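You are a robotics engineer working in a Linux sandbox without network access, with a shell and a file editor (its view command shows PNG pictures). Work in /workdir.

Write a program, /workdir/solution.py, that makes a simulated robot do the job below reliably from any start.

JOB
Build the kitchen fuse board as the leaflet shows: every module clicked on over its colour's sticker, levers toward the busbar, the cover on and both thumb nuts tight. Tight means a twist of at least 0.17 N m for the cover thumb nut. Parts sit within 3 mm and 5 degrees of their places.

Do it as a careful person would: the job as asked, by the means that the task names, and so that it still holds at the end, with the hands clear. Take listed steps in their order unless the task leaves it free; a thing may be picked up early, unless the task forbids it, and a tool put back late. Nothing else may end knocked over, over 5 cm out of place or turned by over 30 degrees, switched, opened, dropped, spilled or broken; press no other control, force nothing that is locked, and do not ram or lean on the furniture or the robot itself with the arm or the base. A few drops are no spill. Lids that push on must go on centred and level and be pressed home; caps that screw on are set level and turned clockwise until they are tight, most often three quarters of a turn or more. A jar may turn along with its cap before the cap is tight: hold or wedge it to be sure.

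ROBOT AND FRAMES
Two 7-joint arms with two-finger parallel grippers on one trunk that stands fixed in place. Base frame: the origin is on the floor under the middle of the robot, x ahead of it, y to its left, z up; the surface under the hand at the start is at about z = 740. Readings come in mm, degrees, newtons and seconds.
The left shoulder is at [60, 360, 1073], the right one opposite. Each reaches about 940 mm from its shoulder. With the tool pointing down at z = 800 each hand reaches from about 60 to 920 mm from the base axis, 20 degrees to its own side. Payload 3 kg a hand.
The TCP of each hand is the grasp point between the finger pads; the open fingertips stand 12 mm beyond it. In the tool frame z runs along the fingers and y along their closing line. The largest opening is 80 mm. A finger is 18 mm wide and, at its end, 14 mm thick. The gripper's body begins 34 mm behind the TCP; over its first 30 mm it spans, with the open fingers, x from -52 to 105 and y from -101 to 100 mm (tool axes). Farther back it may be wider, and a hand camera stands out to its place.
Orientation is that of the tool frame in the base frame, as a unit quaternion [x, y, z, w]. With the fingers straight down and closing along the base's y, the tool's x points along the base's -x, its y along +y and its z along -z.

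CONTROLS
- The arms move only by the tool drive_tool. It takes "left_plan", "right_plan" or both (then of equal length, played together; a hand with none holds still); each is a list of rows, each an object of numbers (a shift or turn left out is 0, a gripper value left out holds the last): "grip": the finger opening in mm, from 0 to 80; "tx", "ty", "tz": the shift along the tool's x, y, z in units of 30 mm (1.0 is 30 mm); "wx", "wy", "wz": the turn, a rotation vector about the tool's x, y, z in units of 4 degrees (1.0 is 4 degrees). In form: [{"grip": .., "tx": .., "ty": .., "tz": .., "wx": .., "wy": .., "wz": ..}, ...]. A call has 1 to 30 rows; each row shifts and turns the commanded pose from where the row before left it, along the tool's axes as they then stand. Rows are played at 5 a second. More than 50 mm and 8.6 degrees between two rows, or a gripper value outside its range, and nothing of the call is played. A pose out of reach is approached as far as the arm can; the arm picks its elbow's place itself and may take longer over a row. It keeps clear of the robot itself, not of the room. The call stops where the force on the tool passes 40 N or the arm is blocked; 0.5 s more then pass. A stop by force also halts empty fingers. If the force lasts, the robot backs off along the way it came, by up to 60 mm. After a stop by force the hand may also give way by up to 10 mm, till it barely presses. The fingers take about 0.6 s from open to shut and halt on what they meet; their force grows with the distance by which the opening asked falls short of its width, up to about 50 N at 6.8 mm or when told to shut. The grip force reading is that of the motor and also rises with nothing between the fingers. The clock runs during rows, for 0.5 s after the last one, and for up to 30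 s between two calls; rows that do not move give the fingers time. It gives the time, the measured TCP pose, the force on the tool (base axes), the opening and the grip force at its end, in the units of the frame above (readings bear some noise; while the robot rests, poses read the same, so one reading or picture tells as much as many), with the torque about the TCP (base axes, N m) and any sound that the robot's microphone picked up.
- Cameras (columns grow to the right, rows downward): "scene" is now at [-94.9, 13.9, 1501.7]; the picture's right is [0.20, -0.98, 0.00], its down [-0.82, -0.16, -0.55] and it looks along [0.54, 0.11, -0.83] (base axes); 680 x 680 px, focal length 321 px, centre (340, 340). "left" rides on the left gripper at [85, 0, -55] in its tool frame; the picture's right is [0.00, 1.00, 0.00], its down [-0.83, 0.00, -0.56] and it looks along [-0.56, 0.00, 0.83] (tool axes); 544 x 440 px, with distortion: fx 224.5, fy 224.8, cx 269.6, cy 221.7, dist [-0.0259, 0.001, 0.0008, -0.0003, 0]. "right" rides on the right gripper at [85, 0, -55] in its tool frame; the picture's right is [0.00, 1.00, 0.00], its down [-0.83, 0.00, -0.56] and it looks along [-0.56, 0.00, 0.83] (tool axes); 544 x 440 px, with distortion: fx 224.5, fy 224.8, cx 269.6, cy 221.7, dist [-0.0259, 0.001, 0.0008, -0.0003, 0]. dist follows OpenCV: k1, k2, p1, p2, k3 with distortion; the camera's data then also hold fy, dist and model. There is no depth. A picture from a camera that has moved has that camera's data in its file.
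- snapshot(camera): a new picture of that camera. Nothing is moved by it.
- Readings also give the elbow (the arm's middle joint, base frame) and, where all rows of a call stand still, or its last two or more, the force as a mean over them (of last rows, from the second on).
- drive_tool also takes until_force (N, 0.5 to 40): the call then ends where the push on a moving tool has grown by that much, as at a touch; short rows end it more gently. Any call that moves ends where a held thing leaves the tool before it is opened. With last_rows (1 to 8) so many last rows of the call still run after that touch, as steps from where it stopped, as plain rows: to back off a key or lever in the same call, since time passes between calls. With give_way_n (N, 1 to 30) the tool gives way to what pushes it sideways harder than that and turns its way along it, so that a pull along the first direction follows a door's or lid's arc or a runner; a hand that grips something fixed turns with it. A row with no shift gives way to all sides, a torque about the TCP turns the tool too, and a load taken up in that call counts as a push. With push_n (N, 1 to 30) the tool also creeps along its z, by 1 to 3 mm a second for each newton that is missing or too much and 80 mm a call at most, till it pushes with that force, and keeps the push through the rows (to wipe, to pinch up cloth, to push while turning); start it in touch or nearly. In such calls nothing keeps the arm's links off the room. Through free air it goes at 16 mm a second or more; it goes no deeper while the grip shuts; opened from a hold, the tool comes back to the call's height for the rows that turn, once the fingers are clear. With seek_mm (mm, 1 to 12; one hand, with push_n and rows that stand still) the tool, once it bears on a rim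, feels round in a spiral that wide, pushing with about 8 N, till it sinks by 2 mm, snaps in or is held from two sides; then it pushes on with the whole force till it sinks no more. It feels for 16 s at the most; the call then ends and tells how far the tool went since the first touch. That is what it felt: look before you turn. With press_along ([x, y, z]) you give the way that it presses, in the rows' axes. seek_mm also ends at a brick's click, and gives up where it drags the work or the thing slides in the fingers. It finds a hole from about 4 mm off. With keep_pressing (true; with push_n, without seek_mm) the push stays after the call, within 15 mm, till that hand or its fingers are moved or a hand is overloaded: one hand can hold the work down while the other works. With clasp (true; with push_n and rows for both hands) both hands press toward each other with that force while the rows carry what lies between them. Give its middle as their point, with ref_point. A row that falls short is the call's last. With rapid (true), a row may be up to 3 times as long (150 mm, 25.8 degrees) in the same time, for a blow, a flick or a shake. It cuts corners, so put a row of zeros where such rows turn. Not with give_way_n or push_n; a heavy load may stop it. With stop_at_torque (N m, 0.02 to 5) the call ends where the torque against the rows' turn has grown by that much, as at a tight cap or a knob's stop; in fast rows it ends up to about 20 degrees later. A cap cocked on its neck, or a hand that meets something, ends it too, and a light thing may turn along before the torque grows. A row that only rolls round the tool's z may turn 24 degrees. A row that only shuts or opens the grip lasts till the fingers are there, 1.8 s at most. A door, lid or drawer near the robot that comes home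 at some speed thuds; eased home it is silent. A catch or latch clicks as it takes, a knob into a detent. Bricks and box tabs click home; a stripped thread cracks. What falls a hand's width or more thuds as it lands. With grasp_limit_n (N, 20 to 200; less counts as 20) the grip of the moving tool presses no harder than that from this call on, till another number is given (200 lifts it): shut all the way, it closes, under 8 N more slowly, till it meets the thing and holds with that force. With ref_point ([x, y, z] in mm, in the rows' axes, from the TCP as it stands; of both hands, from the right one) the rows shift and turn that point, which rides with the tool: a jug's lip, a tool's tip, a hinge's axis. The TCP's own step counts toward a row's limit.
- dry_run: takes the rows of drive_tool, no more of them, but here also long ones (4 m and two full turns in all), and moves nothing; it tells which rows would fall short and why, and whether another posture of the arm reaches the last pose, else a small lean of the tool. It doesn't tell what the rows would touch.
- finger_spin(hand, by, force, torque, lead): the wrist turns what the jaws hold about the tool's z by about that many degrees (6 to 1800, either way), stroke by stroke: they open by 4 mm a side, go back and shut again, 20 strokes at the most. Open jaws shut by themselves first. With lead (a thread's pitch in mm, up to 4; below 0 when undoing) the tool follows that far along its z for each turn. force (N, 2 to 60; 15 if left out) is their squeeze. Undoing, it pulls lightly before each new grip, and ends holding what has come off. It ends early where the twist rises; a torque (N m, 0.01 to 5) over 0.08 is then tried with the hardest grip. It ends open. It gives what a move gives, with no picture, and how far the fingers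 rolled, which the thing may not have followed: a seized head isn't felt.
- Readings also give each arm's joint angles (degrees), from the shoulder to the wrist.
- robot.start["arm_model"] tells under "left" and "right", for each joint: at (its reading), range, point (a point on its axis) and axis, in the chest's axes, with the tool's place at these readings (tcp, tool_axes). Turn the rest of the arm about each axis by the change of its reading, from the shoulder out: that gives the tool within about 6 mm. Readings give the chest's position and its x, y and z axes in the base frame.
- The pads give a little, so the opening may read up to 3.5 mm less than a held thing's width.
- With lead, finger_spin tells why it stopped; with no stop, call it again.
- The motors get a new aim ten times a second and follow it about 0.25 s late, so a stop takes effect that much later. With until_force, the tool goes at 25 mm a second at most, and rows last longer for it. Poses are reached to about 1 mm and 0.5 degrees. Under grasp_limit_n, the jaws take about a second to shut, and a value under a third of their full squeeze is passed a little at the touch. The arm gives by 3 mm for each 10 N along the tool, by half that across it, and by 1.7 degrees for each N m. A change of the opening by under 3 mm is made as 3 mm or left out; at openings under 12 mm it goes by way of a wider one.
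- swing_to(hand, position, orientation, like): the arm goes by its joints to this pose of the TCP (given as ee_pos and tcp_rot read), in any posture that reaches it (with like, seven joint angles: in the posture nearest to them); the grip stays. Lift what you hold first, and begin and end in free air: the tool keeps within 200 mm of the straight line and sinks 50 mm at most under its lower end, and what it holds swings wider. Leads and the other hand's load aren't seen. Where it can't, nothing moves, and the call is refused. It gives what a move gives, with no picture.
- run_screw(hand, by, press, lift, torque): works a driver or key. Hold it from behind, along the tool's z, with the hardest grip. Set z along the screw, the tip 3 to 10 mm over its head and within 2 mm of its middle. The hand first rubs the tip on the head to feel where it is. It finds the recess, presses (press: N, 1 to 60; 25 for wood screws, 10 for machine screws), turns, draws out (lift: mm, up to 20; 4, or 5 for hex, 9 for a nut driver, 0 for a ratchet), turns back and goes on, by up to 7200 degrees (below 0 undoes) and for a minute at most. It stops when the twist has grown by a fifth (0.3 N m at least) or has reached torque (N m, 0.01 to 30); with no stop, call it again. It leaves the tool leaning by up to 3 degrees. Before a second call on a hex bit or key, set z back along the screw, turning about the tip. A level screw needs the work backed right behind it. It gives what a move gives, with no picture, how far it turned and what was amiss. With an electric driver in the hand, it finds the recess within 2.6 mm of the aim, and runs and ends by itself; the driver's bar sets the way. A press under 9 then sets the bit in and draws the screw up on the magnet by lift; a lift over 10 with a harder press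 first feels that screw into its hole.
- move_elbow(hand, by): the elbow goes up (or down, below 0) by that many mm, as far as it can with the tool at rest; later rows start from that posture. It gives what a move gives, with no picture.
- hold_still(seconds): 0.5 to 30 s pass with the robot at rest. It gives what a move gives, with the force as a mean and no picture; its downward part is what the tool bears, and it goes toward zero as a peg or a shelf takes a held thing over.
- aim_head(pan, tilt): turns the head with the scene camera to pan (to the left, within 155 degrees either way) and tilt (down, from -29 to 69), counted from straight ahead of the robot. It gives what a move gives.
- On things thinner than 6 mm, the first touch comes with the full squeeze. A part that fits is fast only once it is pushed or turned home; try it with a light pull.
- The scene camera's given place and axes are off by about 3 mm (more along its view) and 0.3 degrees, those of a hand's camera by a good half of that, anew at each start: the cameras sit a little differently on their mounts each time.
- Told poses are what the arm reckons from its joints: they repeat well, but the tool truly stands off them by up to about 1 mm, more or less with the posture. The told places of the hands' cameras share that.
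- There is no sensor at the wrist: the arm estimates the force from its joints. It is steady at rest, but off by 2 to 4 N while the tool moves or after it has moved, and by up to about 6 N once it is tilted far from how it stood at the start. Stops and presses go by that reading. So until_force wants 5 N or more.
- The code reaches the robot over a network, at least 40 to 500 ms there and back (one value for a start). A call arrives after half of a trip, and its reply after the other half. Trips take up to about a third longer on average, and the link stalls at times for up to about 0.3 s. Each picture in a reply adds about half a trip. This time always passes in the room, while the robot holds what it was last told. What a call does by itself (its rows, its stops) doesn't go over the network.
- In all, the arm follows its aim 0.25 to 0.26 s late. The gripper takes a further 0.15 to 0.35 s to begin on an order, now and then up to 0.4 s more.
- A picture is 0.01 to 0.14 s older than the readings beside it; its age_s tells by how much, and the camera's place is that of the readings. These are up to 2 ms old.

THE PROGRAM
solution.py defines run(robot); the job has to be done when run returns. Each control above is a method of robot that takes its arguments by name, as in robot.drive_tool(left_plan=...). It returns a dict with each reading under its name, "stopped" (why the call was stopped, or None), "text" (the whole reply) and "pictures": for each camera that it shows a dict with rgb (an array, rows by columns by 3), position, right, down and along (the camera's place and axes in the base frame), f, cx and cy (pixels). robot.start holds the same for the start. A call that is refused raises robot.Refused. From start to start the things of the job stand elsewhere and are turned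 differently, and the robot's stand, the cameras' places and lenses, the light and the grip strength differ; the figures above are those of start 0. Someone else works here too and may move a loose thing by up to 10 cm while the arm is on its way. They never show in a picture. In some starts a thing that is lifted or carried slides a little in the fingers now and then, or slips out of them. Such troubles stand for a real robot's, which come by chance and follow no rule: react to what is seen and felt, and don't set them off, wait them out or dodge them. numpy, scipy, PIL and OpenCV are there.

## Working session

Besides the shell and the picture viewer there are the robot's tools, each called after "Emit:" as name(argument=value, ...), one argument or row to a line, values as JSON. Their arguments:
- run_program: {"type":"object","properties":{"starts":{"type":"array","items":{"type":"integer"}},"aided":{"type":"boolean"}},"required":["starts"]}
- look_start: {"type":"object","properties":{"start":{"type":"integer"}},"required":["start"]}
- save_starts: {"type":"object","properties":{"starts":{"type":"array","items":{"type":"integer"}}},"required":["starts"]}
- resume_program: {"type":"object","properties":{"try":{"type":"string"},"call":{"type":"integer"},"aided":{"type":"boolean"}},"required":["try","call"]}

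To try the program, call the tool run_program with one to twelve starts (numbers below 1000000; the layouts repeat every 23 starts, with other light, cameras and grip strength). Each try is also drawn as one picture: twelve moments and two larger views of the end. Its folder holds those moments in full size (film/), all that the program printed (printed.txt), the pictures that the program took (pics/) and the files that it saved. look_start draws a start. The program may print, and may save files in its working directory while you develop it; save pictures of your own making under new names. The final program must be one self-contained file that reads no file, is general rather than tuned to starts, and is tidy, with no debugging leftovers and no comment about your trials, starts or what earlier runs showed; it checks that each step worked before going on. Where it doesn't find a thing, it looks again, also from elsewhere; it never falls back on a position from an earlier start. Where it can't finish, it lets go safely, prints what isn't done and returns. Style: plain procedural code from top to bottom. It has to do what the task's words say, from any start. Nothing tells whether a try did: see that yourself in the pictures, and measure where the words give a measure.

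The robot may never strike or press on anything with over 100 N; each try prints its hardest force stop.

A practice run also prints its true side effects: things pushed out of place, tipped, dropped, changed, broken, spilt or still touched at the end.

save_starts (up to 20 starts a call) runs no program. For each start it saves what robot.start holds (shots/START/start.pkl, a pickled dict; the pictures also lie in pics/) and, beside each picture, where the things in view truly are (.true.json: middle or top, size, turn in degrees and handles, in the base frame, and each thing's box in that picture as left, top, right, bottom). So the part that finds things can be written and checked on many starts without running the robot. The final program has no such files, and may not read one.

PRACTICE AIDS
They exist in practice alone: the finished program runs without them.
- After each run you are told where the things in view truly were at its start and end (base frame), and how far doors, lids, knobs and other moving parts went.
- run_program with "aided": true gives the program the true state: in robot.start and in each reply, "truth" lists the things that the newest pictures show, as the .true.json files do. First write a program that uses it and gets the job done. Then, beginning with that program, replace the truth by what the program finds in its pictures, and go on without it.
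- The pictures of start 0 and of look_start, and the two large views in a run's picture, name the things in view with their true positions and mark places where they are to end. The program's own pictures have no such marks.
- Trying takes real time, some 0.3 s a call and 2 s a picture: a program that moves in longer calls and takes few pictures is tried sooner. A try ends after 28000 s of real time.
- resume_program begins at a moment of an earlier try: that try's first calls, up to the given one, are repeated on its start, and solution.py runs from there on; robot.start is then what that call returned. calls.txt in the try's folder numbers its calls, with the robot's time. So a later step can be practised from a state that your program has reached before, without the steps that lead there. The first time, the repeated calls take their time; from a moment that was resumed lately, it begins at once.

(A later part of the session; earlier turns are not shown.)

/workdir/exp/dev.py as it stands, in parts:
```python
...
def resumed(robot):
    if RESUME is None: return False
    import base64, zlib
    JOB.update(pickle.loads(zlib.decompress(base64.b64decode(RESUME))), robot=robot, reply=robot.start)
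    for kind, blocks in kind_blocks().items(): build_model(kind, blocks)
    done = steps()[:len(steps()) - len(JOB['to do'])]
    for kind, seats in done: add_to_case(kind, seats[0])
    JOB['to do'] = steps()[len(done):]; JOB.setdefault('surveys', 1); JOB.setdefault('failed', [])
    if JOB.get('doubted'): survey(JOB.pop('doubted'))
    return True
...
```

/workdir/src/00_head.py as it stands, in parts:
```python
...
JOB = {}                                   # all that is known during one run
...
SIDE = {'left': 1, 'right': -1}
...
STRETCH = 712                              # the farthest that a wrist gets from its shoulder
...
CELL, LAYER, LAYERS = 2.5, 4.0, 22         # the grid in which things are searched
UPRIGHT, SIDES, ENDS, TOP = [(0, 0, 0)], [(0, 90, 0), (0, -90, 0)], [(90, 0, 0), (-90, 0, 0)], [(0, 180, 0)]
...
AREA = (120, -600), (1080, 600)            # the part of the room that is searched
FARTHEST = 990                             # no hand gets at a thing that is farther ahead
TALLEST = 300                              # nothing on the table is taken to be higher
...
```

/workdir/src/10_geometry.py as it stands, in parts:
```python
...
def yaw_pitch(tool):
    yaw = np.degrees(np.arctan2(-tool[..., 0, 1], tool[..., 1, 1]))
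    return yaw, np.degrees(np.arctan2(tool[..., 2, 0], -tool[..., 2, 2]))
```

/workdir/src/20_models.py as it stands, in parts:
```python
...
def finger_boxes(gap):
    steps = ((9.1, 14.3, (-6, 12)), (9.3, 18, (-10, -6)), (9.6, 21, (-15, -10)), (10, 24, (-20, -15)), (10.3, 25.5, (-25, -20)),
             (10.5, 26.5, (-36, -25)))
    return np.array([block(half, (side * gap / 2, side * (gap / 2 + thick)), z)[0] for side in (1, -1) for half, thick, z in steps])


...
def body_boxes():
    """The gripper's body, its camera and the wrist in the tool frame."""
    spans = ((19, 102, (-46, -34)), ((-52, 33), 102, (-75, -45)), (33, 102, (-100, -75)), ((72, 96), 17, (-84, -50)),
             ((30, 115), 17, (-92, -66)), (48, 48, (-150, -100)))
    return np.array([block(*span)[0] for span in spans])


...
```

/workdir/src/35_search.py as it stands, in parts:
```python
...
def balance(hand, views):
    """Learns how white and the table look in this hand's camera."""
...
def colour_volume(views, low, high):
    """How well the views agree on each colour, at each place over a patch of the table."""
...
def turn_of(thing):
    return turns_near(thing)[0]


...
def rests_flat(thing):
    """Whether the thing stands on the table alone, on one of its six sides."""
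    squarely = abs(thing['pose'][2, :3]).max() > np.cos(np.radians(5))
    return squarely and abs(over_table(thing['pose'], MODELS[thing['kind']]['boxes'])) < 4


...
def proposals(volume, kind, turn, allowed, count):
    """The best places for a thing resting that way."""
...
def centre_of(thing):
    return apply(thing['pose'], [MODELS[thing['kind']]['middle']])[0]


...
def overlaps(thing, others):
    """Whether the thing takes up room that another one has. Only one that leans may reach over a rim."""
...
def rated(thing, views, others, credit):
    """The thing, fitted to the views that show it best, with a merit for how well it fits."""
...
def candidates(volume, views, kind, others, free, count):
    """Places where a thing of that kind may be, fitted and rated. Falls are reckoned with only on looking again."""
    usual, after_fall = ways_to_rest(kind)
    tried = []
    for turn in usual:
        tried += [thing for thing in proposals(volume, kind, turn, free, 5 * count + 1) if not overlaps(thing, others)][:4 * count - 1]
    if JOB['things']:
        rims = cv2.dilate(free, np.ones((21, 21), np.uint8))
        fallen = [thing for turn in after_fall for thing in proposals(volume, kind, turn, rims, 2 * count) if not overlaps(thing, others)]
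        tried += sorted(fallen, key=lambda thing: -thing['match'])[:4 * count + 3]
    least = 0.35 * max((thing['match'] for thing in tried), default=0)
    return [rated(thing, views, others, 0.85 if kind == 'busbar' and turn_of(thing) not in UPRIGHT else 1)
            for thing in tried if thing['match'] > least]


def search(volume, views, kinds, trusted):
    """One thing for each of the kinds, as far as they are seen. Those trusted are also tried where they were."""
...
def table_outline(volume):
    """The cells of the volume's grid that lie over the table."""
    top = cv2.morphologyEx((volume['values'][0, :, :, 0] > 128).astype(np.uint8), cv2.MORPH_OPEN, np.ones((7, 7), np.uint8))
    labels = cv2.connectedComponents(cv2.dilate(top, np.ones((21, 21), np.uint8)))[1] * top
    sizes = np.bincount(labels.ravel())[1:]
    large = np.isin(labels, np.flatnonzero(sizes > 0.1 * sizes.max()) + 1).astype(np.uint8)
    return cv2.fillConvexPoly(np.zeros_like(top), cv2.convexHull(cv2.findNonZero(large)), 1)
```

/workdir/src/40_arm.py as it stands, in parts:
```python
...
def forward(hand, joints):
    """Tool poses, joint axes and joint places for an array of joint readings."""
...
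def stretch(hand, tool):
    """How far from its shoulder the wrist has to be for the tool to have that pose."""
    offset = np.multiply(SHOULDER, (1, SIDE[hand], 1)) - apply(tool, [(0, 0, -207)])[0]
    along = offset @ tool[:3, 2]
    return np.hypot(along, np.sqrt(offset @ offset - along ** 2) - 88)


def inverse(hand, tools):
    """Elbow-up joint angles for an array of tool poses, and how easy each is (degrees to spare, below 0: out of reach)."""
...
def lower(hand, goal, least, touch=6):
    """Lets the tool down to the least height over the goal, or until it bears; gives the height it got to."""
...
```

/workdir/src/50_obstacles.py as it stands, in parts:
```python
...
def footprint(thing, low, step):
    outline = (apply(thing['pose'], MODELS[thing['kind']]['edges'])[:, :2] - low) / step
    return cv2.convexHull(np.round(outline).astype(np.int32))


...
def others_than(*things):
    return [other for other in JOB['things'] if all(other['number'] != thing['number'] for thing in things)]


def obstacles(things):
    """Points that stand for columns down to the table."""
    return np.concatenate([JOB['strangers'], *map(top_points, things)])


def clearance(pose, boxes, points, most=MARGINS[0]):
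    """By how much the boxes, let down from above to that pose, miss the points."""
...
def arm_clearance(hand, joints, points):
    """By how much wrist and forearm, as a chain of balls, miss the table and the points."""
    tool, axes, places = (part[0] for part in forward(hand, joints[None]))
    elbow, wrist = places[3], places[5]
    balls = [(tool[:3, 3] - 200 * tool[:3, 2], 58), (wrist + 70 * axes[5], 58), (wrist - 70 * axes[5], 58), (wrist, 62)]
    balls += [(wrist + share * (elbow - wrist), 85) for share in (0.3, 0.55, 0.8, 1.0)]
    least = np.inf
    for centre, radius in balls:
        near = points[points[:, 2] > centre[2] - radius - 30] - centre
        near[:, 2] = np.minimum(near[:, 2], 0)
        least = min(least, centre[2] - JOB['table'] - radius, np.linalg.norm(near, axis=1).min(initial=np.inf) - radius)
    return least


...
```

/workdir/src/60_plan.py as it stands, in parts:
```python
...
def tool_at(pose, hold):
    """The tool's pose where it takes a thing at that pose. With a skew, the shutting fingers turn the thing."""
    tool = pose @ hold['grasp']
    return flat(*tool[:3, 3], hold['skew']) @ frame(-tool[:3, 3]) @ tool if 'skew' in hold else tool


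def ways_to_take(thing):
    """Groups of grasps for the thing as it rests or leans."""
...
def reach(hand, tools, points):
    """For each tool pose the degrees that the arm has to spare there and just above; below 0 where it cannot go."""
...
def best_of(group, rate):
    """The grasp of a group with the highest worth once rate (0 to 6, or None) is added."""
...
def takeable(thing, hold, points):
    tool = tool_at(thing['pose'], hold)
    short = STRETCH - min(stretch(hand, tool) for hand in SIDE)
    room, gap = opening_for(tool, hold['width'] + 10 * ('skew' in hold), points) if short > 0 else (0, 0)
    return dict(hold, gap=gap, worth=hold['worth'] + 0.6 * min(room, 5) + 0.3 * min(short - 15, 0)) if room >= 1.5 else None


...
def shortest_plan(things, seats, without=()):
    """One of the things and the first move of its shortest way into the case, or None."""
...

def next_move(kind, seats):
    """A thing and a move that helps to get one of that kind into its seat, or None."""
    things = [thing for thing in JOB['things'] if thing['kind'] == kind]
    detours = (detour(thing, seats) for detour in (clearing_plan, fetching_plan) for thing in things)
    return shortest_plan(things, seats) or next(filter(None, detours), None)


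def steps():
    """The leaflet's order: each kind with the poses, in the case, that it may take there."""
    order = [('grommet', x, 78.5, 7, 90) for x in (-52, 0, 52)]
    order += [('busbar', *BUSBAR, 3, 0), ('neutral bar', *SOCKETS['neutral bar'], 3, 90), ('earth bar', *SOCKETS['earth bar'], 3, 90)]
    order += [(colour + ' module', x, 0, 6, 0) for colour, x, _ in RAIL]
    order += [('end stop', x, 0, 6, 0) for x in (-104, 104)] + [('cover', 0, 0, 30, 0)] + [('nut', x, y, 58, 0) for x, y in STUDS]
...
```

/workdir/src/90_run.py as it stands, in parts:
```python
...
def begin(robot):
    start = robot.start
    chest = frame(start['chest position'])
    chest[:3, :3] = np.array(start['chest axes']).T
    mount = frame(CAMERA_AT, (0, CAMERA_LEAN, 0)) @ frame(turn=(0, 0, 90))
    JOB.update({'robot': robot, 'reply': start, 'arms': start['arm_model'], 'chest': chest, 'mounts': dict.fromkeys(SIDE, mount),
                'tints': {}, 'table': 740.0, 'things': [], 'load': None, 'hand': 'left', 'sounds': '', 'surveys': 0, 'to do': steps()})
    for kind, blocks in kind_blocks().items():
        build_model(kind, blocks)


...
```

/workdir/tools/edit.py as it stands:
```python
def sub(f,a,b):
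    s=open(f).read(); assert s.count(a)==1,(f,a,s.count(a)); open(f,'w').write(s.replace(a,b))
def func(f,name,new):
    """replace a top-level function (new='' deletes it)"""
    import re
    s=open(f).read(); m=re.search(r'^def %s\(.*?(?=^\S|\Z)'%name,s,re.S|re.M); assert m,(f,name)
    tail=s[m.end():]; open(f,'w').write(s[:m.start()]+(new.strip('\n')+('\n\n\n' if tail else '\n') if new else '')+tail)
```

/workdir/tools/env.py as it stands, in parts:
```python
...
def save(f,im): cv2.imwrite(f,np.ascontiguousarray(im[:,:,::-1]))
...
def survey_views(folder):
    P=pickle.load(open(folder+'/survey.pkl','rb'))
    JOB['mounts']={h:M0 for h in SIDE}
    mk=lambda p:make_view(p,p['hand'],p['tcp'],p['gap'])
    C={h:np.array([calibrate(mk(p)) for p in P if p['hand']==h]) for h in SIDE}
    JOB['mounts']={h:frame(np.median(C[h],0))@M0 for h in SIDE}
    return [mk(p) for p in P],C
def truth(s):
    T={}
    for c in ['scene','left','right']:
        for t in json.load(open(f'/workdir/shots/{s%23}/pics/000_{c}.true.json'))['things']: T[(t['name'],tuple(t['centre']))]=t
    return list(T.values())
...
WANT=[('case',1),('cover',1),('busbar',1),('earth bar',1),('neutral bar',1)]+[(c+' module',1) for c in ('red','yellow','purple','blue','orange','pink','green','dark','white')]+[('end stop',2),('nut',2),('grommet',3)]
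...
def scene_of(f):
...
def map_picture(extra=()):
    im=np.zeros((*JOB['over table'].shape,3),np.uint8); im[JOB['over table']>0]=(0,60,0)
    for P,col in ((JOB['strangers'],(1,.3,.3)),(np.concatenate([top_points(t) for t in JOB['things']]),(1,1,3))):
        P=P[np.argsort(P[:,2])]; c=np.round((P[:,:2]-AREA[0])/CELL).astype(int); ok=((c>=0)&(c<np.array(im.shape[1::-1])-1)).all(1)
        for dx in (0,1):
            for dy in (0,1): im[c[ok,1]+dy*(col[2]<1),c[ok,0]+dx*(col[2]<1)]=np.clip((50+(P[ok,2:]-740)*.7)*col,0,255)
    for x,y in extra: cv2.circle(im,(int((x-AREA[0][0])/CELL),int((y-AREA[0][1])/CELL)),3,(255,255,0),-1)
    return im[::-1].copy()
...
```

```bash
cd /workdir; cat /tmp/t2.py; cat tools/tsearch.py; cat tools/env.py; cat tools/tplan.py; cat tools/lg.sh; ls runs
```

```text
exec(open('/workdir/tools/env.py').read())
ims=[]
for s,kind in ((43,'grommet'),):
    V,C=survey_views('runs/017_start%d'%s)
    for h in SIDE: balance(h,V)
    vol=colour_volume(V,*AREA); JOB['debug']=[]; JOB['over table']=table_outline(vol); JOB['things']=[]
    found=search(vol,V,[k for k,n in WANT for _ in range(n)],[])
    D=sorted([u for u in JOB['debug'] if u['kind']==kind],key=lambda u:-u['merit'])
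    for u in D[:16]: print('  ',centre_of(u).round(),turn_of(u),'m %.2f c %.2f s %.2f merit %.2f n %d'%(u['match'],u['colour'],u['sharpness'],u['merit'],u['samples']))
    for th in [u for u in D if centre_of(u)[0]>900][:1]+[u for u in D if centre_of(u)[0]<240][:1]:
      for v in best_views(V,th,5): ims.append(draw(v,[th],size=220,pad=22))
save('view/f.png',tile(ims,5))
exec(open('/workdir/tools/env.py').read())
for f in sys.argv[1:]:
    s=int(f.split('start')[1])
    V,C=survey_views(f)
    for h in SIDE: balance(h,V)
    t0=time.time(); vol=colour_volume(V,*AREA); JOB['debug']=[]
    allowed=table_outline(vol); kinds=[k for k,n in WANT for _ in range(n)]
    JOB['over table']=allowed; JOB['things']=[1] if os.environ.get('UPSET') else []; found=search(vol,V,kinds,[]); out=[]
    for i,t in enumerate(found):
        t['number']=i
        k=t['kind']; kinds.remove(k); r=[u for u in found if u['kind']==k]
        alt=max([u['merit'] for u in JOB['debug'] if u['kind']==k and not overlaps(u,[w for w in found if w['kind']!=k]) and all(np.linalg.norm(centre_of(u)-centre_of(t))>3 or abs(u['pose'][2,2]-t['pose'][2,2])>.5 or (k not in TWO_WAY and u['pose'][:3,1]@t['pose'][:3,1]<0) for t in r)]+[0])
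        a=against(s,t); bad=a!='n/a' and (float(a.split()[1])>3 and not (k=='end stop' and any(float(against(s,u).split()[1])<3 for u in r)) or 'NOT' in a or ('yaw' in a and k!='end stop' and abs(wrap(float(a.split()[3])*(2 if k in TWO_WAY else 1)))>10 and k!='grommet')) or (k in ('grommet','end stop','nut') and turn_of(t) not in UPRIGHT) or not rests_flat(t)
        if bad or alt>.85*t['merit'] or t['merit']<.12: print(s,'BAD' if bad else '   ','%-14s'%k,centre_of(t).round(0),'m %.2f c %.2f s %.2f merit %.2f alt %.2f'%(t['match'],t['colour'],t['sharpness'],t['merit'],alt/t['merit']),a)
    print(s,'missing',kinds,'time',round(time.time()-t0,1),'min merit %.2f'%min(t['merit'] for t in found))
    if not JOB['things']: pickle.dump({'things':found,'over table':allowed,'strangers':strangers(V,found,allowed)},open(f'/workdir/view/scene{s}.pkl','wb'))
import glob,pickle,json,time,sys
import os; os.environ['OFFLINE']='1'
exec(''.join(open(f).read() for f in sorted(glob.glob('/workdir/src/*.py'))+['/workdir/exp/dev.py']))
np.set_printoptions(precision=2, suppress=True, linewidth=200)
for _k,_b in kind_blocks().items(): build_model(_k,_b)
M0=frame(CAMERA_AT,(0,CAMERA_LEAN,0))@frame(turn=(0,0,90)); JOB['mounts']={h:M0 for h in SIDE}
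def tile(ims,cols):
    H=max(i.shape[0] for i in ims);W=max(i.shape[1] for i in ims)
    M=np.zeros(((len(ims)+cols-1)//cols*H,cols*W,3),np.uint8)
    for k,i in enumerate(ims): M[k//cols*H:k//cols*H+i.shape[0],k%cols*W:k%cols*W+i.shape[1]]=i
    return M
def save(f,im): cv2.imwrite(f,np.ascontiguousarray(im[:,:,::-1]))
def draw(view,things,others=(),size=None,scale=2,gamma=.7,pad=10):
    U=[]
    for t in things:
        P=apply(t['pose'],MODELS[t['kind']]['edges']); U.append(project(view,P[in_sight(view,P,[*things,*others])])[0])
    uv=np.concatenate(U) if U else np.zeros((0,2))
    if size and len(uv): lo=uv.min(0)-pad; hi=uv.max(0)+pad; s=size/(hi-lo).max()
    else: lo=np.zeros(2); hi=np.array([544,390.]); s=size/544 if size else scale
    im=cv2.warpAffine((255*(view['image']/255)**gamma).astype(np.uint8),np.array([[s,0,-s*lo[0]],[0,s,-s*lo[1]]]),tuple(((hi-lo)*s).astype(int)),flags=cv2.INTER_CUBIC)
    for k,u in enumerate(U):
        for q in (u-lo)*s: cv2.circle(im,(int(q[0]*16),int(q[1]*16)),10,((255,0,0),(0,255,255),(255,0,255))[k%3],-1,cv2.LINE_AA,4)
    return im
def survey_views(folder):
    P=pickle.load(open(folder+'/survey.pkl','rb'))
    JOB['mounts']={h:M0 for h in SIDE}
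    mk=lambda p:make_view(p,p['hand'],p['tcp'],p['gap'])
    C={h:np.array([calibrate(mk(p)) for p in P if p['hand']==h]) for h in SIDE}
    JOB['mounts']={h:frame(np.median(C[h],0))@M0 for h in SIDE}
    return [mk(p) for p in P],C
def truth(s):
    T={}
    for c in ['scene','left','right']:
        for t in json.load(open(f'/workdir/shots/{s%23}/pics/000_{c}.true.json'))['things']: T[(t['name'],tuple(t['centre']))]=t
    return list(T.values())
KIND={'fuse board case':'case','fuse board cover':'cover','cable entry grommet':'grommet','yellow busbar':'busbar','red isolator':'red module','yellow safety trip':'yellow module','black hob breaker':'dark module','purple oven breaker':'purple module','blue worktop breaker':'blue module','orange washer breaker':'orange module','pink fridge breaker':'pink module','green lighting breaker':'green module','blanking module':'white module','rail end stop':'end stop'}
def true_things(s,V):
    out=[]
    for t in truth(s):
        k=KIND.get(t['name'])
        if not k: continue
        m=MODELS[k]['middle']; c=[]
        for tilt in ((90,-90) if t['tilt']>45 else (0,)):
          for dy in ((0,90,180,270) if tilt else (0,)):
            th=dict(kind=k,pose=flat(*t['centre'][:2],740.3+(m[2] if not tilt else t['size'][0]/2),t['yaw']+dy)@frame(turn=(0,tilt,0))@frame(-m))
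            c.append(fit(th,V,np.array([3,3,.5,.1,.1,3.])))
        out.append(max(c,key=lambda r:r['sharpness']))
    return out
JOB["table"]=740.0; JOB["tints"]={}; JOB["failed"]=[]; JOB["things"]=[]
PAL=np.array([[60,110,50],[255,255,255],[128,128,128],[0,130,130],[255,0,0],[255,220,0],[255,128,0],[255,130,200],[140,0,200],[0,90,255],[0,255,0]])
def paint(m): return (PAL[m.argmax(-1)]*(m.max(-1,keepdims=True)/255)).astype(np.uint8)
WANT=[('case',1),('cover',1),('busbar',1),('earth bar',1),('neutral bar',1)]+[(c+' module',1) for c in ('red','yellow','purple','blue','orange','pink','green','dark','white')]+[('end stop',2),('nut',2),('grommet',3)]
def against(s,t):
    c=[(np.linalg.norm(centre_of(t)[:2]-u['centre'][:2]),u) for u in truth(s) if KIND.get(u['name'])==t['kind']]
    if not c: return 'n/a'
    d,u=min(c,key=lambda a:a[0]); yaw=np.degrees(np.arctan2(t['pose'][1,0],t['pose'][0,0]))
    return 'err %.1f'%d+(' yaw %.1f'%wrap(yaw-u['yaw']) if u['tilt']<45 else ' lying' if abs(t['pose'][2,2])<.5 else ' NOT LYING')
_d=pickle.load(open('/workdir/shots/0/start.pkl','rb')); JOB['arms']=_d['arm_model']; JOB['chest']=frame(_d['chest position']); JOB['hand']='left'
def scene_of(f):
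    s=int(f.split('start')[1]); c=f'/workdir/view/scene{s}.pkl'
    import os
    if not os.path.exists(c):
        V,C=survey_views(f)
        for h in SIDE: balance(h,V)
        vol=colour_volume(V,*AREA); out=table_outline(vol)
        JOB['over table']=out; JOB['things']=[]; found=search(vol,V,[k for k,n in WANT for _ in range(n)],[])
        for i,t in enumerate(found): t['number']=i
        pickle.dump({'things':found,'over table':out,'strangers':strangers(V,found,out)},open(c,'wb'))
    JOB.update(pickle.load(open(c,'rb'))); JOB['case']=[t for t in JOB['things'] if t['kind']=='case'][0]
def map_picture(extra=()):
    im=np.zeros((*JOB['over table'].shape,3),np.uint8); im[JOB['over table']>0]=(0,60,0)
    for P,col in ((JOB['strangers'],(1,.3,.3)),(np.concatenate([top_points(t) for t in JOB['things']]),(1,1,3))):
        P=P[np.argsort(P[:,2])]; c=np.round((P[:,:2]-AREA[0])/CELL).astype(int); ok=((c>=0)&(c<np.array(im.shape[1::-1])-1)).all(1)
        for dx in (0,1):
            for dy in (0,1): im[c[ok,1]+dy*(col[2]<1),c[ok,0]+dx*(col[2]<1)]=np.clip((50+(P[ok,2:]-740)*.7)*col,0,255)
    for x,y in extra: cv2.circle(im,(int((x-AREA[0][0])/CELL),int((y-AREA[0][1])/CELL)),3,(255,255,0),-1)
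    return im[::-1].copy()
def records(folder):
    """logged fits of a run, each with its picture"""
    import re
    R=[]
    with open(folder+'/fits.pkl','rb') as f:
        while True:
            try: R.append(pickle.load(f))
            except EOFError: break
    if os.path.exists(folder+'/i%04d.png'%R[0]['call']):
        for r in R: r['view']['image']=np.ascontiguousarray(cv2.imread(folder+'/i%04d.png'%r['call'])[:,:,::-1])
        return R
    pics=[]
    for p in sorted(glob.glob(folder+'/pics/*.json')):
        j=json.load(open(p))
        if 'scene' not in p: pics.append((p,j))
    for r in R:
        p,j=min(pics,key=lambda a:np.linalg.norm(np.array(a[1]['position'])-r['view']['camera'][:3,3])+100*np.linalg.norm(np.array(a[1]['along'])-r['view']['camera'][:3,2]))
        j=dict(j,rgb=cv2.imread(p[:-5]+'.png')[:,:,::-1]); r['view']['image']=make_view(j,'left',[0,0,0],0)['image']; r['pic']=p
    return R
def closeups(folder,kind):
    D=pickle.load(open(folder+'/close.pkl','rb')); out=[]
    for s in D['shots']:
        if s['thing']['kind']==kind:
            s['view']['image']=cv2.imdecode(s['view']['image'],1); s['others']=[t for t in D['things'] if t['number']!=s['thing']['number']]; s['run']=folder; out.append(s)
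    return out
exec(open('/workdir/tools/env.py').read())
for f in sys.argv[2:]:
    scene_of(f); T0=time.time(); s=f.split('start')[1]; total=0; low=[]
    build_model('case',kind_blocks()['case'])
    for kind,seats in steps():
        out=[]; t0=time.time()
        for k in range(8):
            c=next_move(kind,seats)
            if not c: out.append('NO PLAN'); th=next((t for t in JOB['things'] if t['kind']==kind),None); break
            th,o=c; total+=1
            JOB['hand']=o['hand']; a=yaw_pitch(th['pose']@o['grasp']); b=yaw_pitch(o['goal']@o['grasp'])
            out.append(('' if th['kind']==kind else 'CLEAR '+th['kind']+' ')+'%s s%d %s y%d p%d>y%d p%d g%d w%.0f'%(o['hand'][0],o['site'],o['grasp'][:3,3].round(0).astype(int),*np.round(a),*np.round(b),o['gap']-o['width'],o['worth'])+('' if 'seat' in o else ' @%d,%d'%tuple(o['goal'][:2,3])))
            th['pose']=o['goal']
            if 'seat' in o: break
        if th: JOB['things']=others_than(th)
        add_to_case(kind,seats[0])
        if sys.argv[1]=='v' or len(out)>3 or 'NO PLAN' in out: print(s,' %-13s %.1fs'%(kind,time.time()-t0),' | '.join(out))
        elif 'CLEAR' in ''.join(out): low.append(kind)
    print(s,'total',round(time.time()-T0),'moves',total,'clearing for',low)
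#!/bin/bash
# lg.sh RUN FROM TO [pattern to drop]: compact log between two calls
awk -v a=$2 -v b=$3 '{n=substr($1,2)+0; if(n>=a&&n<=b)print}' /workdir/runs/$1/log.txt | grep -v -E "${4:-travel|checkpoint|push \[}" | sed -E 's/ +/ /g; s/\[ /[/g; s/ \]/]/g; s/-0\.([] ])/0\1/g; s/([0-9])\.([] ])/\1\2/g; s/ [0-9]+s\]/]/; s/stopped in row [0-9]+ \((left|right) hand\): //; s/the force on the tool passed its limit/LIMIT/; s/\(the readings are from after the stop\)//; s/drive_tool //' | cut -c1-${W:-190}
003_start0
004_start0
005_start0
006_start0
007_start0
008_start0
009_start0
010_start23
010_start30
010_start33
010_start37
011_start23
012_start23
013_start30
013_start46
014_start24
014_start25
014_start26
014_start27
014_start28
014_start29
014_start31
014_start32
014_start34
014_start35
015_start0
016_start36
016_start38
017_start39
017_start40
017_start41
017_start42
017_start43
017_start44
017_start45
017_start59
018_start40
019_start40
020_start40
021_start40
022_start40
023_start40
024_start40
025_start40
```

```bash
cd /workdir; export OMP_NUM_THREADS=1; sed -i 's/^FARTHEST = 990 /FARTHEST = 950 /' src/00_head.py; cat > /tmp/t3.py <<'E'
exec(open('/workdir/tools/env.py').read())
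s=43
V,C=survey_views('runs/017_start%d'%s)
for h in SIDE: balance(h,V)
vol=colour_volume(V,*AREA); JOB['debug']=[]; JOB['over table']=table_outline(vol); JOB['things']=[]
found=search(vol,V,[k for k,n in WANT if k!='grommet' for _ in range(n)],[])
free=JOB['over table'].copy()
free &= 1 - cv2.morphologyEx((vol['values'][0, :, :, 0] < 50).astype(np.uint8), cv2.MORPH_OPEN, np.ones((50, 50), np.uint8))
free[:, max(0, int((FARTHEST - vol['low'][0]) / CELL)):] = 0
for other in found: cv2.fillConvexPoly(free, footprint(other, vol['low'], CELL), 0)
for t in proposals(vol,'grommet',UPRIGHT[0],free,30):
    r=rated(t,V,found,1); print(centre_of(t).round(),'%.2f'%t['match'],overlaps(t,found),'%.2f'%r['merit'])
E
python /tmp/t3.py
```

```text
[382.  -7. 751.] 0.69 False 0.40
[310. -38. 751.] 0.66 False 0.37
[382.  -9. 751.] 0.63 False 0.22
[311. -37. 751.] 0.60 False 0.18
[378.  -6. 751.] 0.57 False 0.07
[310. -31. 751.] 0.57 False 0.09
[222. -84. 751.] 0.56 False 0.28
[221. -81. 751.] 0.55 False 0.13
[946. -59. 751.] 0.54 False 0.07
[303. -31. 751.] 0.53 False 0.06
[946.  29. 751.] 0.53 False 0.06
[314. -46. 751.] 0.53 False 0.10
[ 388. -139.  751.] 0.52 True 0.10
[226. -77. 751.] 0.51 False 0.10
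[224. -87. 751.] 0.50 False 0.17
[389.  -4. 751.] 0.49 False 0.09
[ 290. -238.  751.] 0.48 True 0.05
[259.  19. 751.] 0.47 True 0.10
[ 292. -243.  751.] 0.46 True 0.07
[ 388. -148.  751.] 0.46 True 0.09
[266.  10. 751.] 0.46 True 0.06
[266.   6. 751.] 0.46 True 0.05
[ 392. -134.  751.] 0.46 True 0.04
[248.  16. 751.] 0.45 True 0.05
[804. 100. 751.] 0.45 True 0.05
[372.  -1. 751.] 0.44 False 0.06
[ 294. -242.  751.] 0.44 True 0.06
[263.  14. 751.] 0.43 True 0.06
[946. -44. 751.] 0.43 False 0.03
[803.  96. 751.] 0.42 True 0.06
```

```bash
cd /workdir; export OMP_NUM_THREADS=1; python - <<'E'
exec(open('tools/edit.py').read())
sub('src/35_search.py',"proposals(volume, kind, turn, free, 5 * count + 1) if not overlaps(thing, others)][:4 * count - 1]","proposals(volume, kind, turn, free, 8 * count - 2) if not overlaps(thing, others)][:6 * count - 3]")
E
python tools/tsearch.py runs/017_start43; L=$(for s in 23 24 25 26 27 28 29 30 31 32 33 34 35 36 37 38 39 40 41 42 43 44 45 59; do ls -d runs/*_start$s | head -1; done); echo $L | cut -d' ' -f1-12 | xargs python tools/tplan.py q > /tmp/p1.txt 2>&1 & echo $L | cut -d' ' -f13-24 | xargs python tools/tplan.py q > /tmp/p2.txt 2>&1; wait; cat /tmp/p1.txt /tmp/p2.txt | cut -c1-330
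```

```text
43 missing [] time 19.5 min merit 0.18
Still running in the background as job /tmp/bash_jobs.1000/97af4305db67 (pid 7417).
```

```bash
cat /tmp/p1.txt /tmp/p2.txt | cut -c1-330; ps aux | grep tplan | head
```

```text
agent     7473  0.0  0.0   3528  2392 ?        S    20:41   0:00 xargs python tools/tplan.py q
agent     7476  0.0  0.0   3528  2404 ?        S    20:41   0:00 xargs python tools/tplan.py q
agent     7762  0.0  0.0   4320  2648 ?        S    20:59   0:00 grep tplan
```

```bash
cat /tmp/p1.txt /tmp/p2.txt | cut -c1-400
```

```text
23 total 113 moves 31 clearing for []
24 total 92 moves 29 clearing for []
25 total 66 moves 29 clearing for []
26 total 90 moves 30 clearing for []
27 total 91 moves 26 clearing for []
28 total 70 moves 29 clearing for ['neutral bar']
29 total 85 moves 30 clearing for []
30  neutral bar   34.1s CLEAR orange module r s0 [ 0  0 64] y-172 p0>y0 p0 g14 w25 @287,117 | CLEAR red module l s0 [ 0  0 64] y180 p0>y0 p0 g14 w24 @790,190 | l s0 [-10   0  11] y-110 p8>y-60 p8 g14 w24 @426,106 | CLEAR blue module r s0 [ 0  0 64] y150 p0>y0 p0 g14 w26 @485,-102 | l s0 [-10   0  11] y-60 p8>y90 p8 g14 w24 @410,198 | l s0 [-10   0  21] y-90 p-35>y-30 p55 g14 w18 @410,215 | r s0 [ 
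30 total 148 moves 35 clearing for ['grommet']
31 total 82 moves 30 clearing for []
32 total 90 moves 27 clearing for []
33 total 71 moves 31 clearing for []
34  neutral bar   15.1s CLEAR nut r s0 [ 0  0 14] y-30 p0>y0 p0 g14 w19 @297,307 | r s0 [-8  0 11] y-4 p0>y120 p0 g14 w25 @410,18 | r s0 [-15   0  19] y120 p55>y-150 p-35 g14 w14 @342,25 | r s0 [ 0  0 24] y-150 p-7>y-172 p-7 g14 w20
34 total 87 moves 29 clearing for []
35 total 91 moves 25 clearing for []
36 total 100 moves 30 clearing for []
37 total 121 moves 28 clearing for ['grommet']
38  neutral bar   11.5s CLEAR red module l s0 [ 0  0 64] y-176 p0>y0 p0 g14 w26 @752,250 | l s0 [-8  0 11] y31 p0>y-60 p0 g14 w24 @650,298 | l s0 [-10   0  21] y-60 p-35>y-30 p55 g14 w20 @362,310 | r s0 [ 0  0 24] y150 p7>y175 p7 g14 w19
38 total 91 moves 29 clearing for []
39 total 138 moves 29 clearing for []
40 total 77 moves 29 clearing for []
41 total 78 moves 30 clearing for []
42  white module  1.7s NO PLAN
42 total 77 moves 25 clearing for []
43 total 68 moves 29 clearing for []
44 total 83 moves 29 clearing for []
45 total 82 moves 30 clearing for []
59 total 98 moves 30 clearing for []
```

```bash
cd /workdir; export OMP_NUM_THREADS=1; cat tools/why2.py; cat > /tmp/t4.py <<'E'
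exec(open('/workdir/tools/env.py').read())
scene_of('runs/017_start42')
th=[t for t in JOB['things'] if t['kind']=='white module'][0]
print(centre_of(th),turn_of(th),th['pose'][:3,:3],rests_flat(th),th['merit'])
for t in JOB['things']: print(t['kind'],centre_of(t).round(),turn_of(t))
print([ (u['name'],u['centre'],u['yaw'],u['tilt']) for u in truth(42) if 'blank' in u['name']])
save('view/f.png',cv2.resize(map_picture([centre_of(th)[:2]]),None,fx=2,fy=2,interpolation=cv2.INTER_NEAREST))
E
python /tmp/t4.py
```

```text
# why2.py STATEFILE [kind]
exec(open('/workdir/tools/env.py').read())
JOB.update(pickle.load(open(sys.argv[1],'rb')))
done = steps()[:len(steps()) - len(JOB['to do'])]
for kind, seats in done: add_to_case(kind, seats[0])
kind,seats=JOB['to do'][0]
if len(sys.argv)>2: kind=sys.argv[2]; seats=dict(steps())[kind]
for th in [t for t in JOB['things'] if t['kind']==kind]:
    pts=obstacles(others_than(th)); print(kind,centre_of(th),turn_of(th),[(t['kind'],centre_of(t)[:2].round()) for t in nearby(centre_of(th),others_than(th),90)])
    for g in own_grasps(kind,turn_of(th)):
        h=best_of(g,lambda h:takeable(th,h,pts)); t=th['pose']@g[0]['grasp']
        s='site %d n%d y%d p%d'%(g[0]['site'],len(g),*np.round(yaw_pitch(t)))
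        st=min(stretch(x,th['pose']@h_['grasp']) for x in SIDE for h_ in g)
        if not h: print(' ',s,'stretch %.0f'%st,'' if st>STRETCH else ('no room: body',clearance(t,body_boxes(),pts),'strangers',clearance(t,body_boxes(),JOB['strangers']),'fingers',clearance(t,finger_boxes(g[0]['width']+6),pts))); continue
        t=th['pose']@h['grasp']; print(' ',s,'stretch %.0f'%st,'gap',h['gap'],'reach',[(round(reach(x,t[None],pts)[0]),round(inverse(x,t[None])[1][0]),round(arm_clearance(x,inverse(x,t[None])[0][0],pts))) for x in SIDE], 'seat',[seat_room(kind,s_,h,pts) for s_ in seats] if turn_of(th) in UPRIGHT else '')
    save('view/a.png',cv2.resize(map_picture([centre_of(th)[:2]]),None,fx=2,fy=2,interpolation=0))
t0=time.time(); c=next_move(kind,seats); log_choice(kind,c); print(time.time()-t0)
[ 857.25 -300.38  747.11] (0, 90, 0) [[ 0.   -0.95  0.33]
 [-0.    0.33  0.95]
 [-1.   -0.   -0.  ]] True 0.6005503941910172
cover [ 563. -259.  755.] (0, 0, 0)
case [574. -77. 776.] (0, 0, 0)
yellow module [ 266. -183.  759.] (0, -90, 0)
purple module [ 896. -132.  776.] (0, 0, 0)
pink module [783. -53. 776.] (0, 0, 0)
red module [ 355. -198.  778.] (0, 0, 0)
orange module [737. -47. 777.] (0, 0, 0)
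green module [ 751. -151.  776.] (0, 0, 0)
blue module [ 411. -210.  777.] (0, 0, 0)
busbar [ 310. -278.  754.] (0, 0, 0)
earth bar [300. -53. 747.] (0, 90, 0)
neutral bar [567. 112. 747.] (0, 90, 0)
white module [ 857. -300.  747.] (0, 90, 0)
dark module [ 766. -254.  776.] (0, 0, 0)
end stop [763.  40. 759.] (0, 0, 0)
end stop [840. -34. 759.] (0, 0, 0)
grommet [313.  39. 751.] (0, 0, 0)
grommet [403.  20. 751.] (0, 0, 0)
grommet [354. -61. 752.] (0, 0, 0)
nut [406. 173. 749.] (0, 0, 0)
nut [ 320. -353.  748.] (0, 0, 0)
[('blanking module', [858.0, -301.0, 749.0], -109.0, 90)]
```

View /workdir/view/f.png

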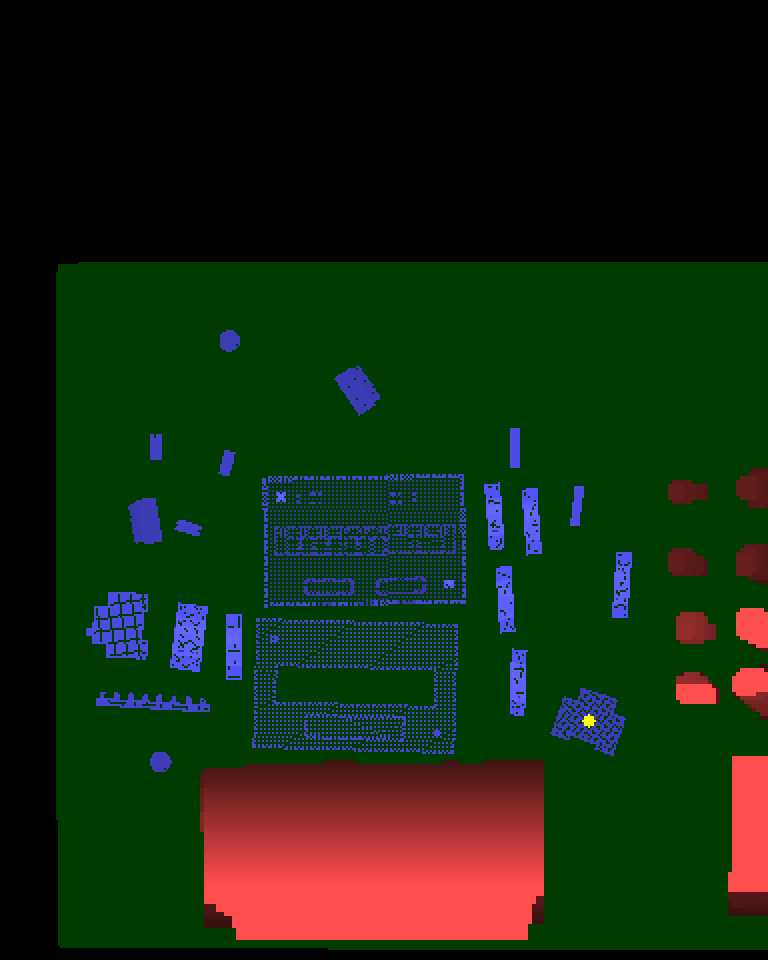

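```bash
cd /workdir; export OMP_NUM_THREADS=1; cat > /tmp/t4.py <<'E'
exec(open('/workdir/tools/env.py').read())
scene_of('runs/017_start42')
JOB['things']=[t for t in JOB['things'] if t['kind'] in ('white module','case','cover','nut','end stop')]
th=[t for t in JOB['things'] if t['kind']=='white module'][0]; kind=th['kind']
pts=obstacles(others_than(th))
for g in ways_to_take(th):
    h=best_of(g,lambda h:takeable(th,h,pts)); t=tool_at(th['pose'],g[0])
    s='site %d n%d y%d p%d %s'%(g[0]['site'],len(g),*np.round(yaw_pitch(t)),g[0].get('skew',''))
    st=min(stretch(x,tool_at(th['pose'],h_)) for x in SIDE for h_ in g)
    if not h: print(' ',s,'stretch %.0f'%st,'' if st>STRETCH else ('no room: body',clearance(t,body_boxes(),pts),'strangers',clearance(t,body_boxes(),JOB['strangers']),'fingers',clearance(t,finger_boxes(g[0]['width']+6),pts))); continue
    t=tool_at(th['pose'],h); print(' ',s,'stretch %.0f'%st,'gap',h['gap'],'reach',[(round(reach(x,t[None],pts)[0]),round(inverse(x,t[None])[1][0]),round(arm_clearance(x,inverse(x,t[None])[0][0],pts))) for x in SIDE])
E
python /tmp/t4.py
```

```text
  site 0 n22 y71 p0  stretch 729 
  site 0 n18 y71 p8  stretch 742 
  site 0 n24 y71 p-8  stretch 718 
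  site 0 n13 y71 p16  stretch 756 
  site 0 n21 y71 p-16  stretch 709 ('no room: body', 0, 'strangers', 0, 'fingers', 12)
  site 0 n10 y71 p25  stretch 773 
  site 0 n22 y71 p-25  stretch 701 gap 59.0 reach [(-1, -1, -31), (-1, 21, -18)]
  site 0 n21 y71 p-30  stretch 698 gap 59.0 reach [(-1, -1, -29), (-1, 21, -26)]
  site 0 n21 y71 p-35  stretch 696 gap 59.0 reach [(-1, -1, -28), (-1, 22, -33)]
  site 0 n10 y71 p38  stretch 798 
  site 0 n16 y71 p50  stretch 822 
  site 0 n13 y71 p55  stretch 833 
  site 0 n22 y-109 p0  stretch 729 
  site 0 n24 y-109 p8  stretch 718 
  site 0 n18 y-109 p-8  stretch 742 
  site 0 n21 y-109 p16  stretch 709 gap 59.0 reach [(-1, -1, -30), (-1, 14, -2)]
  site 0 n13 y-109 p-16  stretch 756 
  site 0 n22 y-109 p25  stretch 701 gap 59.0 reach [(-1, -1, -31), (-1, 19, -19)]
  site 0 n10 y-109 p-25  stretch 773 
  site 0 n11 y-109 p-30  stretch 782 
  site 0 n10 y-109 p-35  stretch 791 
  site 0 n19 y-109 p38  stretch 695 gap 59.0 reach [(-1, -1, -28), (-1, 22, -36)]
  site 0 n7 y-109 p50  stretch 694 ('no room: body', 0, 'strangers', 0, 'fingers', 12)
  site 0 n3 y-109 p55  stretch 694 ('no room: body', 0, 'strangers', 0, 'fingers', 12)
  site 2 n27 y-19 p0  stretch 714 
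  site 2 n23 y-19 p8  stretch 741 
  site 2 n30 y-19 p-8  stretch 689 ('no room: body', 0, 'strangers', 0, 'fingers', 12)
  site 2 n18 y-19 p16  stretch 769 
  site 2 n25 y-19 p-16  stretch 668 ('no room: body', 0, 'strangers', 0, 'fingers', 12)
  site 2 n15 y-19 p25  stretch 801 
  site 2 n26 y-19 p-25  stretch 649 ('no room: body', 0, 'strangers', 0, 'fingers', 12)
  site 2 n26 y-19 p-30  stretch 641 ('no room: body', 0, 'strangers', 0, 'fingers', 12)
  site 2 n23 y-19 p-35  stretch 634 ('no room: body', 0, 'strangers', 0, 'fingers', 12)
  site 2 n15 y-19 p38  stretch 846 
  site 2 n19 y-19 p50  stretch 888 
  site 2 n17 y-19 p55  stretch 905 
  site 2 n28 y161 p0  stretch 714 
  site 2 n30 y161 p8  stretch 689 ('no room: body', 0, 'strangers', 0, 'fingers', 12)
  site 2 n23 y161 p-8  stretch 741 
  site 2 n25 y161 p16  stretch 668 ('no room: body', 0, 'strangers', 0, 'fingers', 12)
  site 2 n18 y161 p-16  stretch 769 
  site 2 n26 y161 p25  stretch 649 ('no room: body', 0, 'strangers', 0, 'fingers', 12)
  site 2 n15 y161 p-25  stretch 801 
  site 2 n15 y161 p-30  stretch 819 
  site 2 n14 y161 p-35  stretch 835 
  site 2 n23 y161 p38  stretch 631 ('no room: body', 0, 'strangers', 0, 'fingers', 12)
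  site 2 n20 y161 p50  stretch 625 ('no room: body', 0, 'strangers', 0, 'fingers', 12)
  site 2 n15 y161 p55  stretch 624 ('no room: body', 0, 'strangers', 0, 'fingers', 12)
```

```bash
cd /workdir; export OMP_NUM_THREADS=1; cat > /tmp/t4.py <<'E'
exec(open('/workdir/tools/env.py').read())
scene_of('runs/017_start42')
JOB['things']=[t for t in JOB['things'] if t['kind'] in ('white module','case','cover','nut','end stop')]
th=[t for t in JOB['things'] if t['kind']=='white module'][0]; kind=th['kind']
points=pts=obstacles(others_than(th)); hand='right'
for g in ways_to_take(th):
    h=best_of(g,lambda h:takeable(th,h,pts))
    if not h: continue
    t=tool_at(th['pose'],h); joints=inverse(hand,t[None])[0][0]
    tool, axes, places = (part[0] for part in forward(hand, joints[None]))
    elbow, wrist = places[3], places[5]
    balls = [(tool[:3, 3] - 200 * tool[:3, 2], 58), (wrist + 70 * axes[5], 58), (wrist - 70 * axes[5], 58), (wrist, 62)]
    balls += [(wrist + share * (elbow - wrist), 85) for share in (0.3, 0.55, 0.8, 1.0)]
    print(np.round(yaw_pitch(t)),joints.round())
    for centre, radius in balls:
        near = points - centre
        near[:, 2] = np.minimum(near[:, 2], 0); d=np.linalg.norm(near,axis=1)
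        print('    ',centre.round(),radius,round(d.min()-radius),points[d.argmin()].round())
    if yaw_pitch(t)[0]<0: break
print([u for u in truth(42) if 'leaf' in u['name'].lower() or 'card' in u['name'].lower()])
print(set(u['name'] for u in truth(42)))
E
python /tmp/t4.py; ls runs/017_start42 | head -20
```

```text
[ 71. -25.] [  2.  73.   0.  51.  30.  51. -87.]
     [ 838. -358.  942.] 58 38 [ 795. -435.  904.]
     [ 769. -275.  976.] 58 117 [ 770. -430.  895.]
     [ 735. -397.  917.] 58 -18 [ 735. -430.  895.]
     [ 752. -336.  947.] 62 46 [ 750. -430.  895.]
     [ 642. -340.  989.] 85 40 [ 640. -450.  931.]
     [ 551. -343. 1025.] 85 54 [ 550. -465.  958.]
     [ 459. -346. 1060.] 85 69 [ 460. -480.  985.]
     [ 386. -349. 1088.] 85 80 [ 385. -495. 1012.]
[ 71. -30.] [  1.  73.   0.  51.  37.  51. -92.]
     [ 833. -370.  930.] 58 21 [ 795. -430.  895.]
     [ 772. -286.  973.] 58 106 [ 770. -430.  895.]
     [ 728. -399.  903.] 58 -26 [ 730. -425.  886.]
     [ 750. -342.  938.] 62 36 [ 750. -430.  895.]
     [ 641. -345.  983.] 85 32 [ 640. -445.  922.]
     [ 550. -347. 1020.] 85 48 [ 550. -465.  958.]
     [ 459. -350. 1057.] 85 64 [ 460. -480.  985.]
     [ 386. -352. 1086.] 85 76 [ 385. -495. 1012.]
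[ 71. -35.] [  1.  73.   0.  52.  44.  51. -98.]
     [ 828. -384.  921.] 58 4 [ 795. -430.  895.]
     [ 775. -300.  973.] 58 94 [ 775. -435.  904.]
     [ 720. -401.  894.] 58 -33 [ 720. -425.  886.]
     [ 748. -351.  933.] 62 26 [ 750. -430.  895.]
     [ 639. -352.  979.] 85 24 [ 640. -445.  922.]
     [ 549. -353. 1018.] 85 42 [ 550. -465.  958.]
     [ 458. -355. 1056.] 85 59 [ 460. -480.  985.]
     [ 386. -356. 1087.] 85 73 [ 385. -495. 1012.]
[-109.   16.] [  3.  76.   0.  44.  18.  56. 103.]
     [ 848. -328.  949.] 58 69 [ 795. -430.  895.]
     [ 767. -252.  970.] 58 134 [ 765. -420.  877.]
     [ 753. -386.  932.] 58 -2 [ 755. -435.  904.]
     [ 760. -319.  951.] 62 62 [ 760. -430.  895.]
     [ 648. -326.  986.] 85 50 [ 650. -445.  922.]
     [ 554. -331. 1016.] 85 60 [ 555. -460.  949.]
     [ 461. -337. 1045.] 85 69 [ 460. -470.  967.]
     [ 386. -341. 1069.] 85 77 [ 385. -485.  994.]
[]
{'pink fridge breaker', 'yellow safety trip', 'blanking module', 'yellow busbar', 'cable entry grommet', 'fuse board cover', 'fuse board case', 'red isolator', 'purple oven breaker', 'blue worktop breaker', 'green lighting breaker', 'orange washer breaker', 'rail end stop', 'black hob breaker'}
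calls.txt
film
film.png
fits.pkl
i0032.png
i0034.png
i0044.png
i0050.png
i0075.png
i0081.png
i0083.png
i0094.png
i0100.png
i0125.png
i0129.png
i0131.png
i0141.png
i0148.png
i0175.png
i0179.png
```

```bash
cd /workdir; export OMP_NUM_THREADS=1; python - <<'E'
exec(open('tools/edit.py').read())
func('src/60_plan.py','next_move','''def next_move(kind, seats):
    """A thing and a move that helps to get one of that kind into its seat, or None. At need the arm passes closer by."""
    things = [thing for thing in JOB['things'] if thing['kind'] == kind]
    for leeway in (0, 12):
        JOB['leeway'] = leeway
        detours = (detour(thing, seats) for detour in (clearing_plan, fetching_plan) for thing in things)
        choice = shortest_plan(things, seats) or next(filter(None, detours), None)
        if choice:
            break
    JOB['leeway'] = 0
    return choice
''')
sub('src/50_obstacles.py',"np.linalg.norm(near, axis=1).min(initial=np.inf) - radius)","np.linalg.norm(near, axis=1).min(initial=np.inf) - radius + JOB['leeway'])")
sub('src/90_run.py',"'sounds': '', 'surveys': 0, 'to do': steps()})","'sounds': '', 'surveys': 0, 'leeway': 0,\n                'to do': steps()})")
sub('tools/env.py','JOB["failed"]=[];','JOB["failed"]=[]; JOB["leeway"]=0;')
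sub('exp/dev.py',"JOB.setdefault('failed', [])","JOB.setdefault('failed', []); JOB.setdefault('leeway', 0)")
E
python tools/tplan.py v runs/017_start42 | grep -E "white|total" | cut -c1-400; ./build.sh
```

```text
42  white module  7.7s r s0 [-10   0  59] y-109 p16>y0 p16 g14 w19 @355,27 | r s0 [-12   0  61] y180 p55>y180 p-35 g14 w22 @320,-92 | l s0 [ 4  0 64] y180 p0>y-179 p0 g14 w19
42 total 94 moves 28 clearing for []
```

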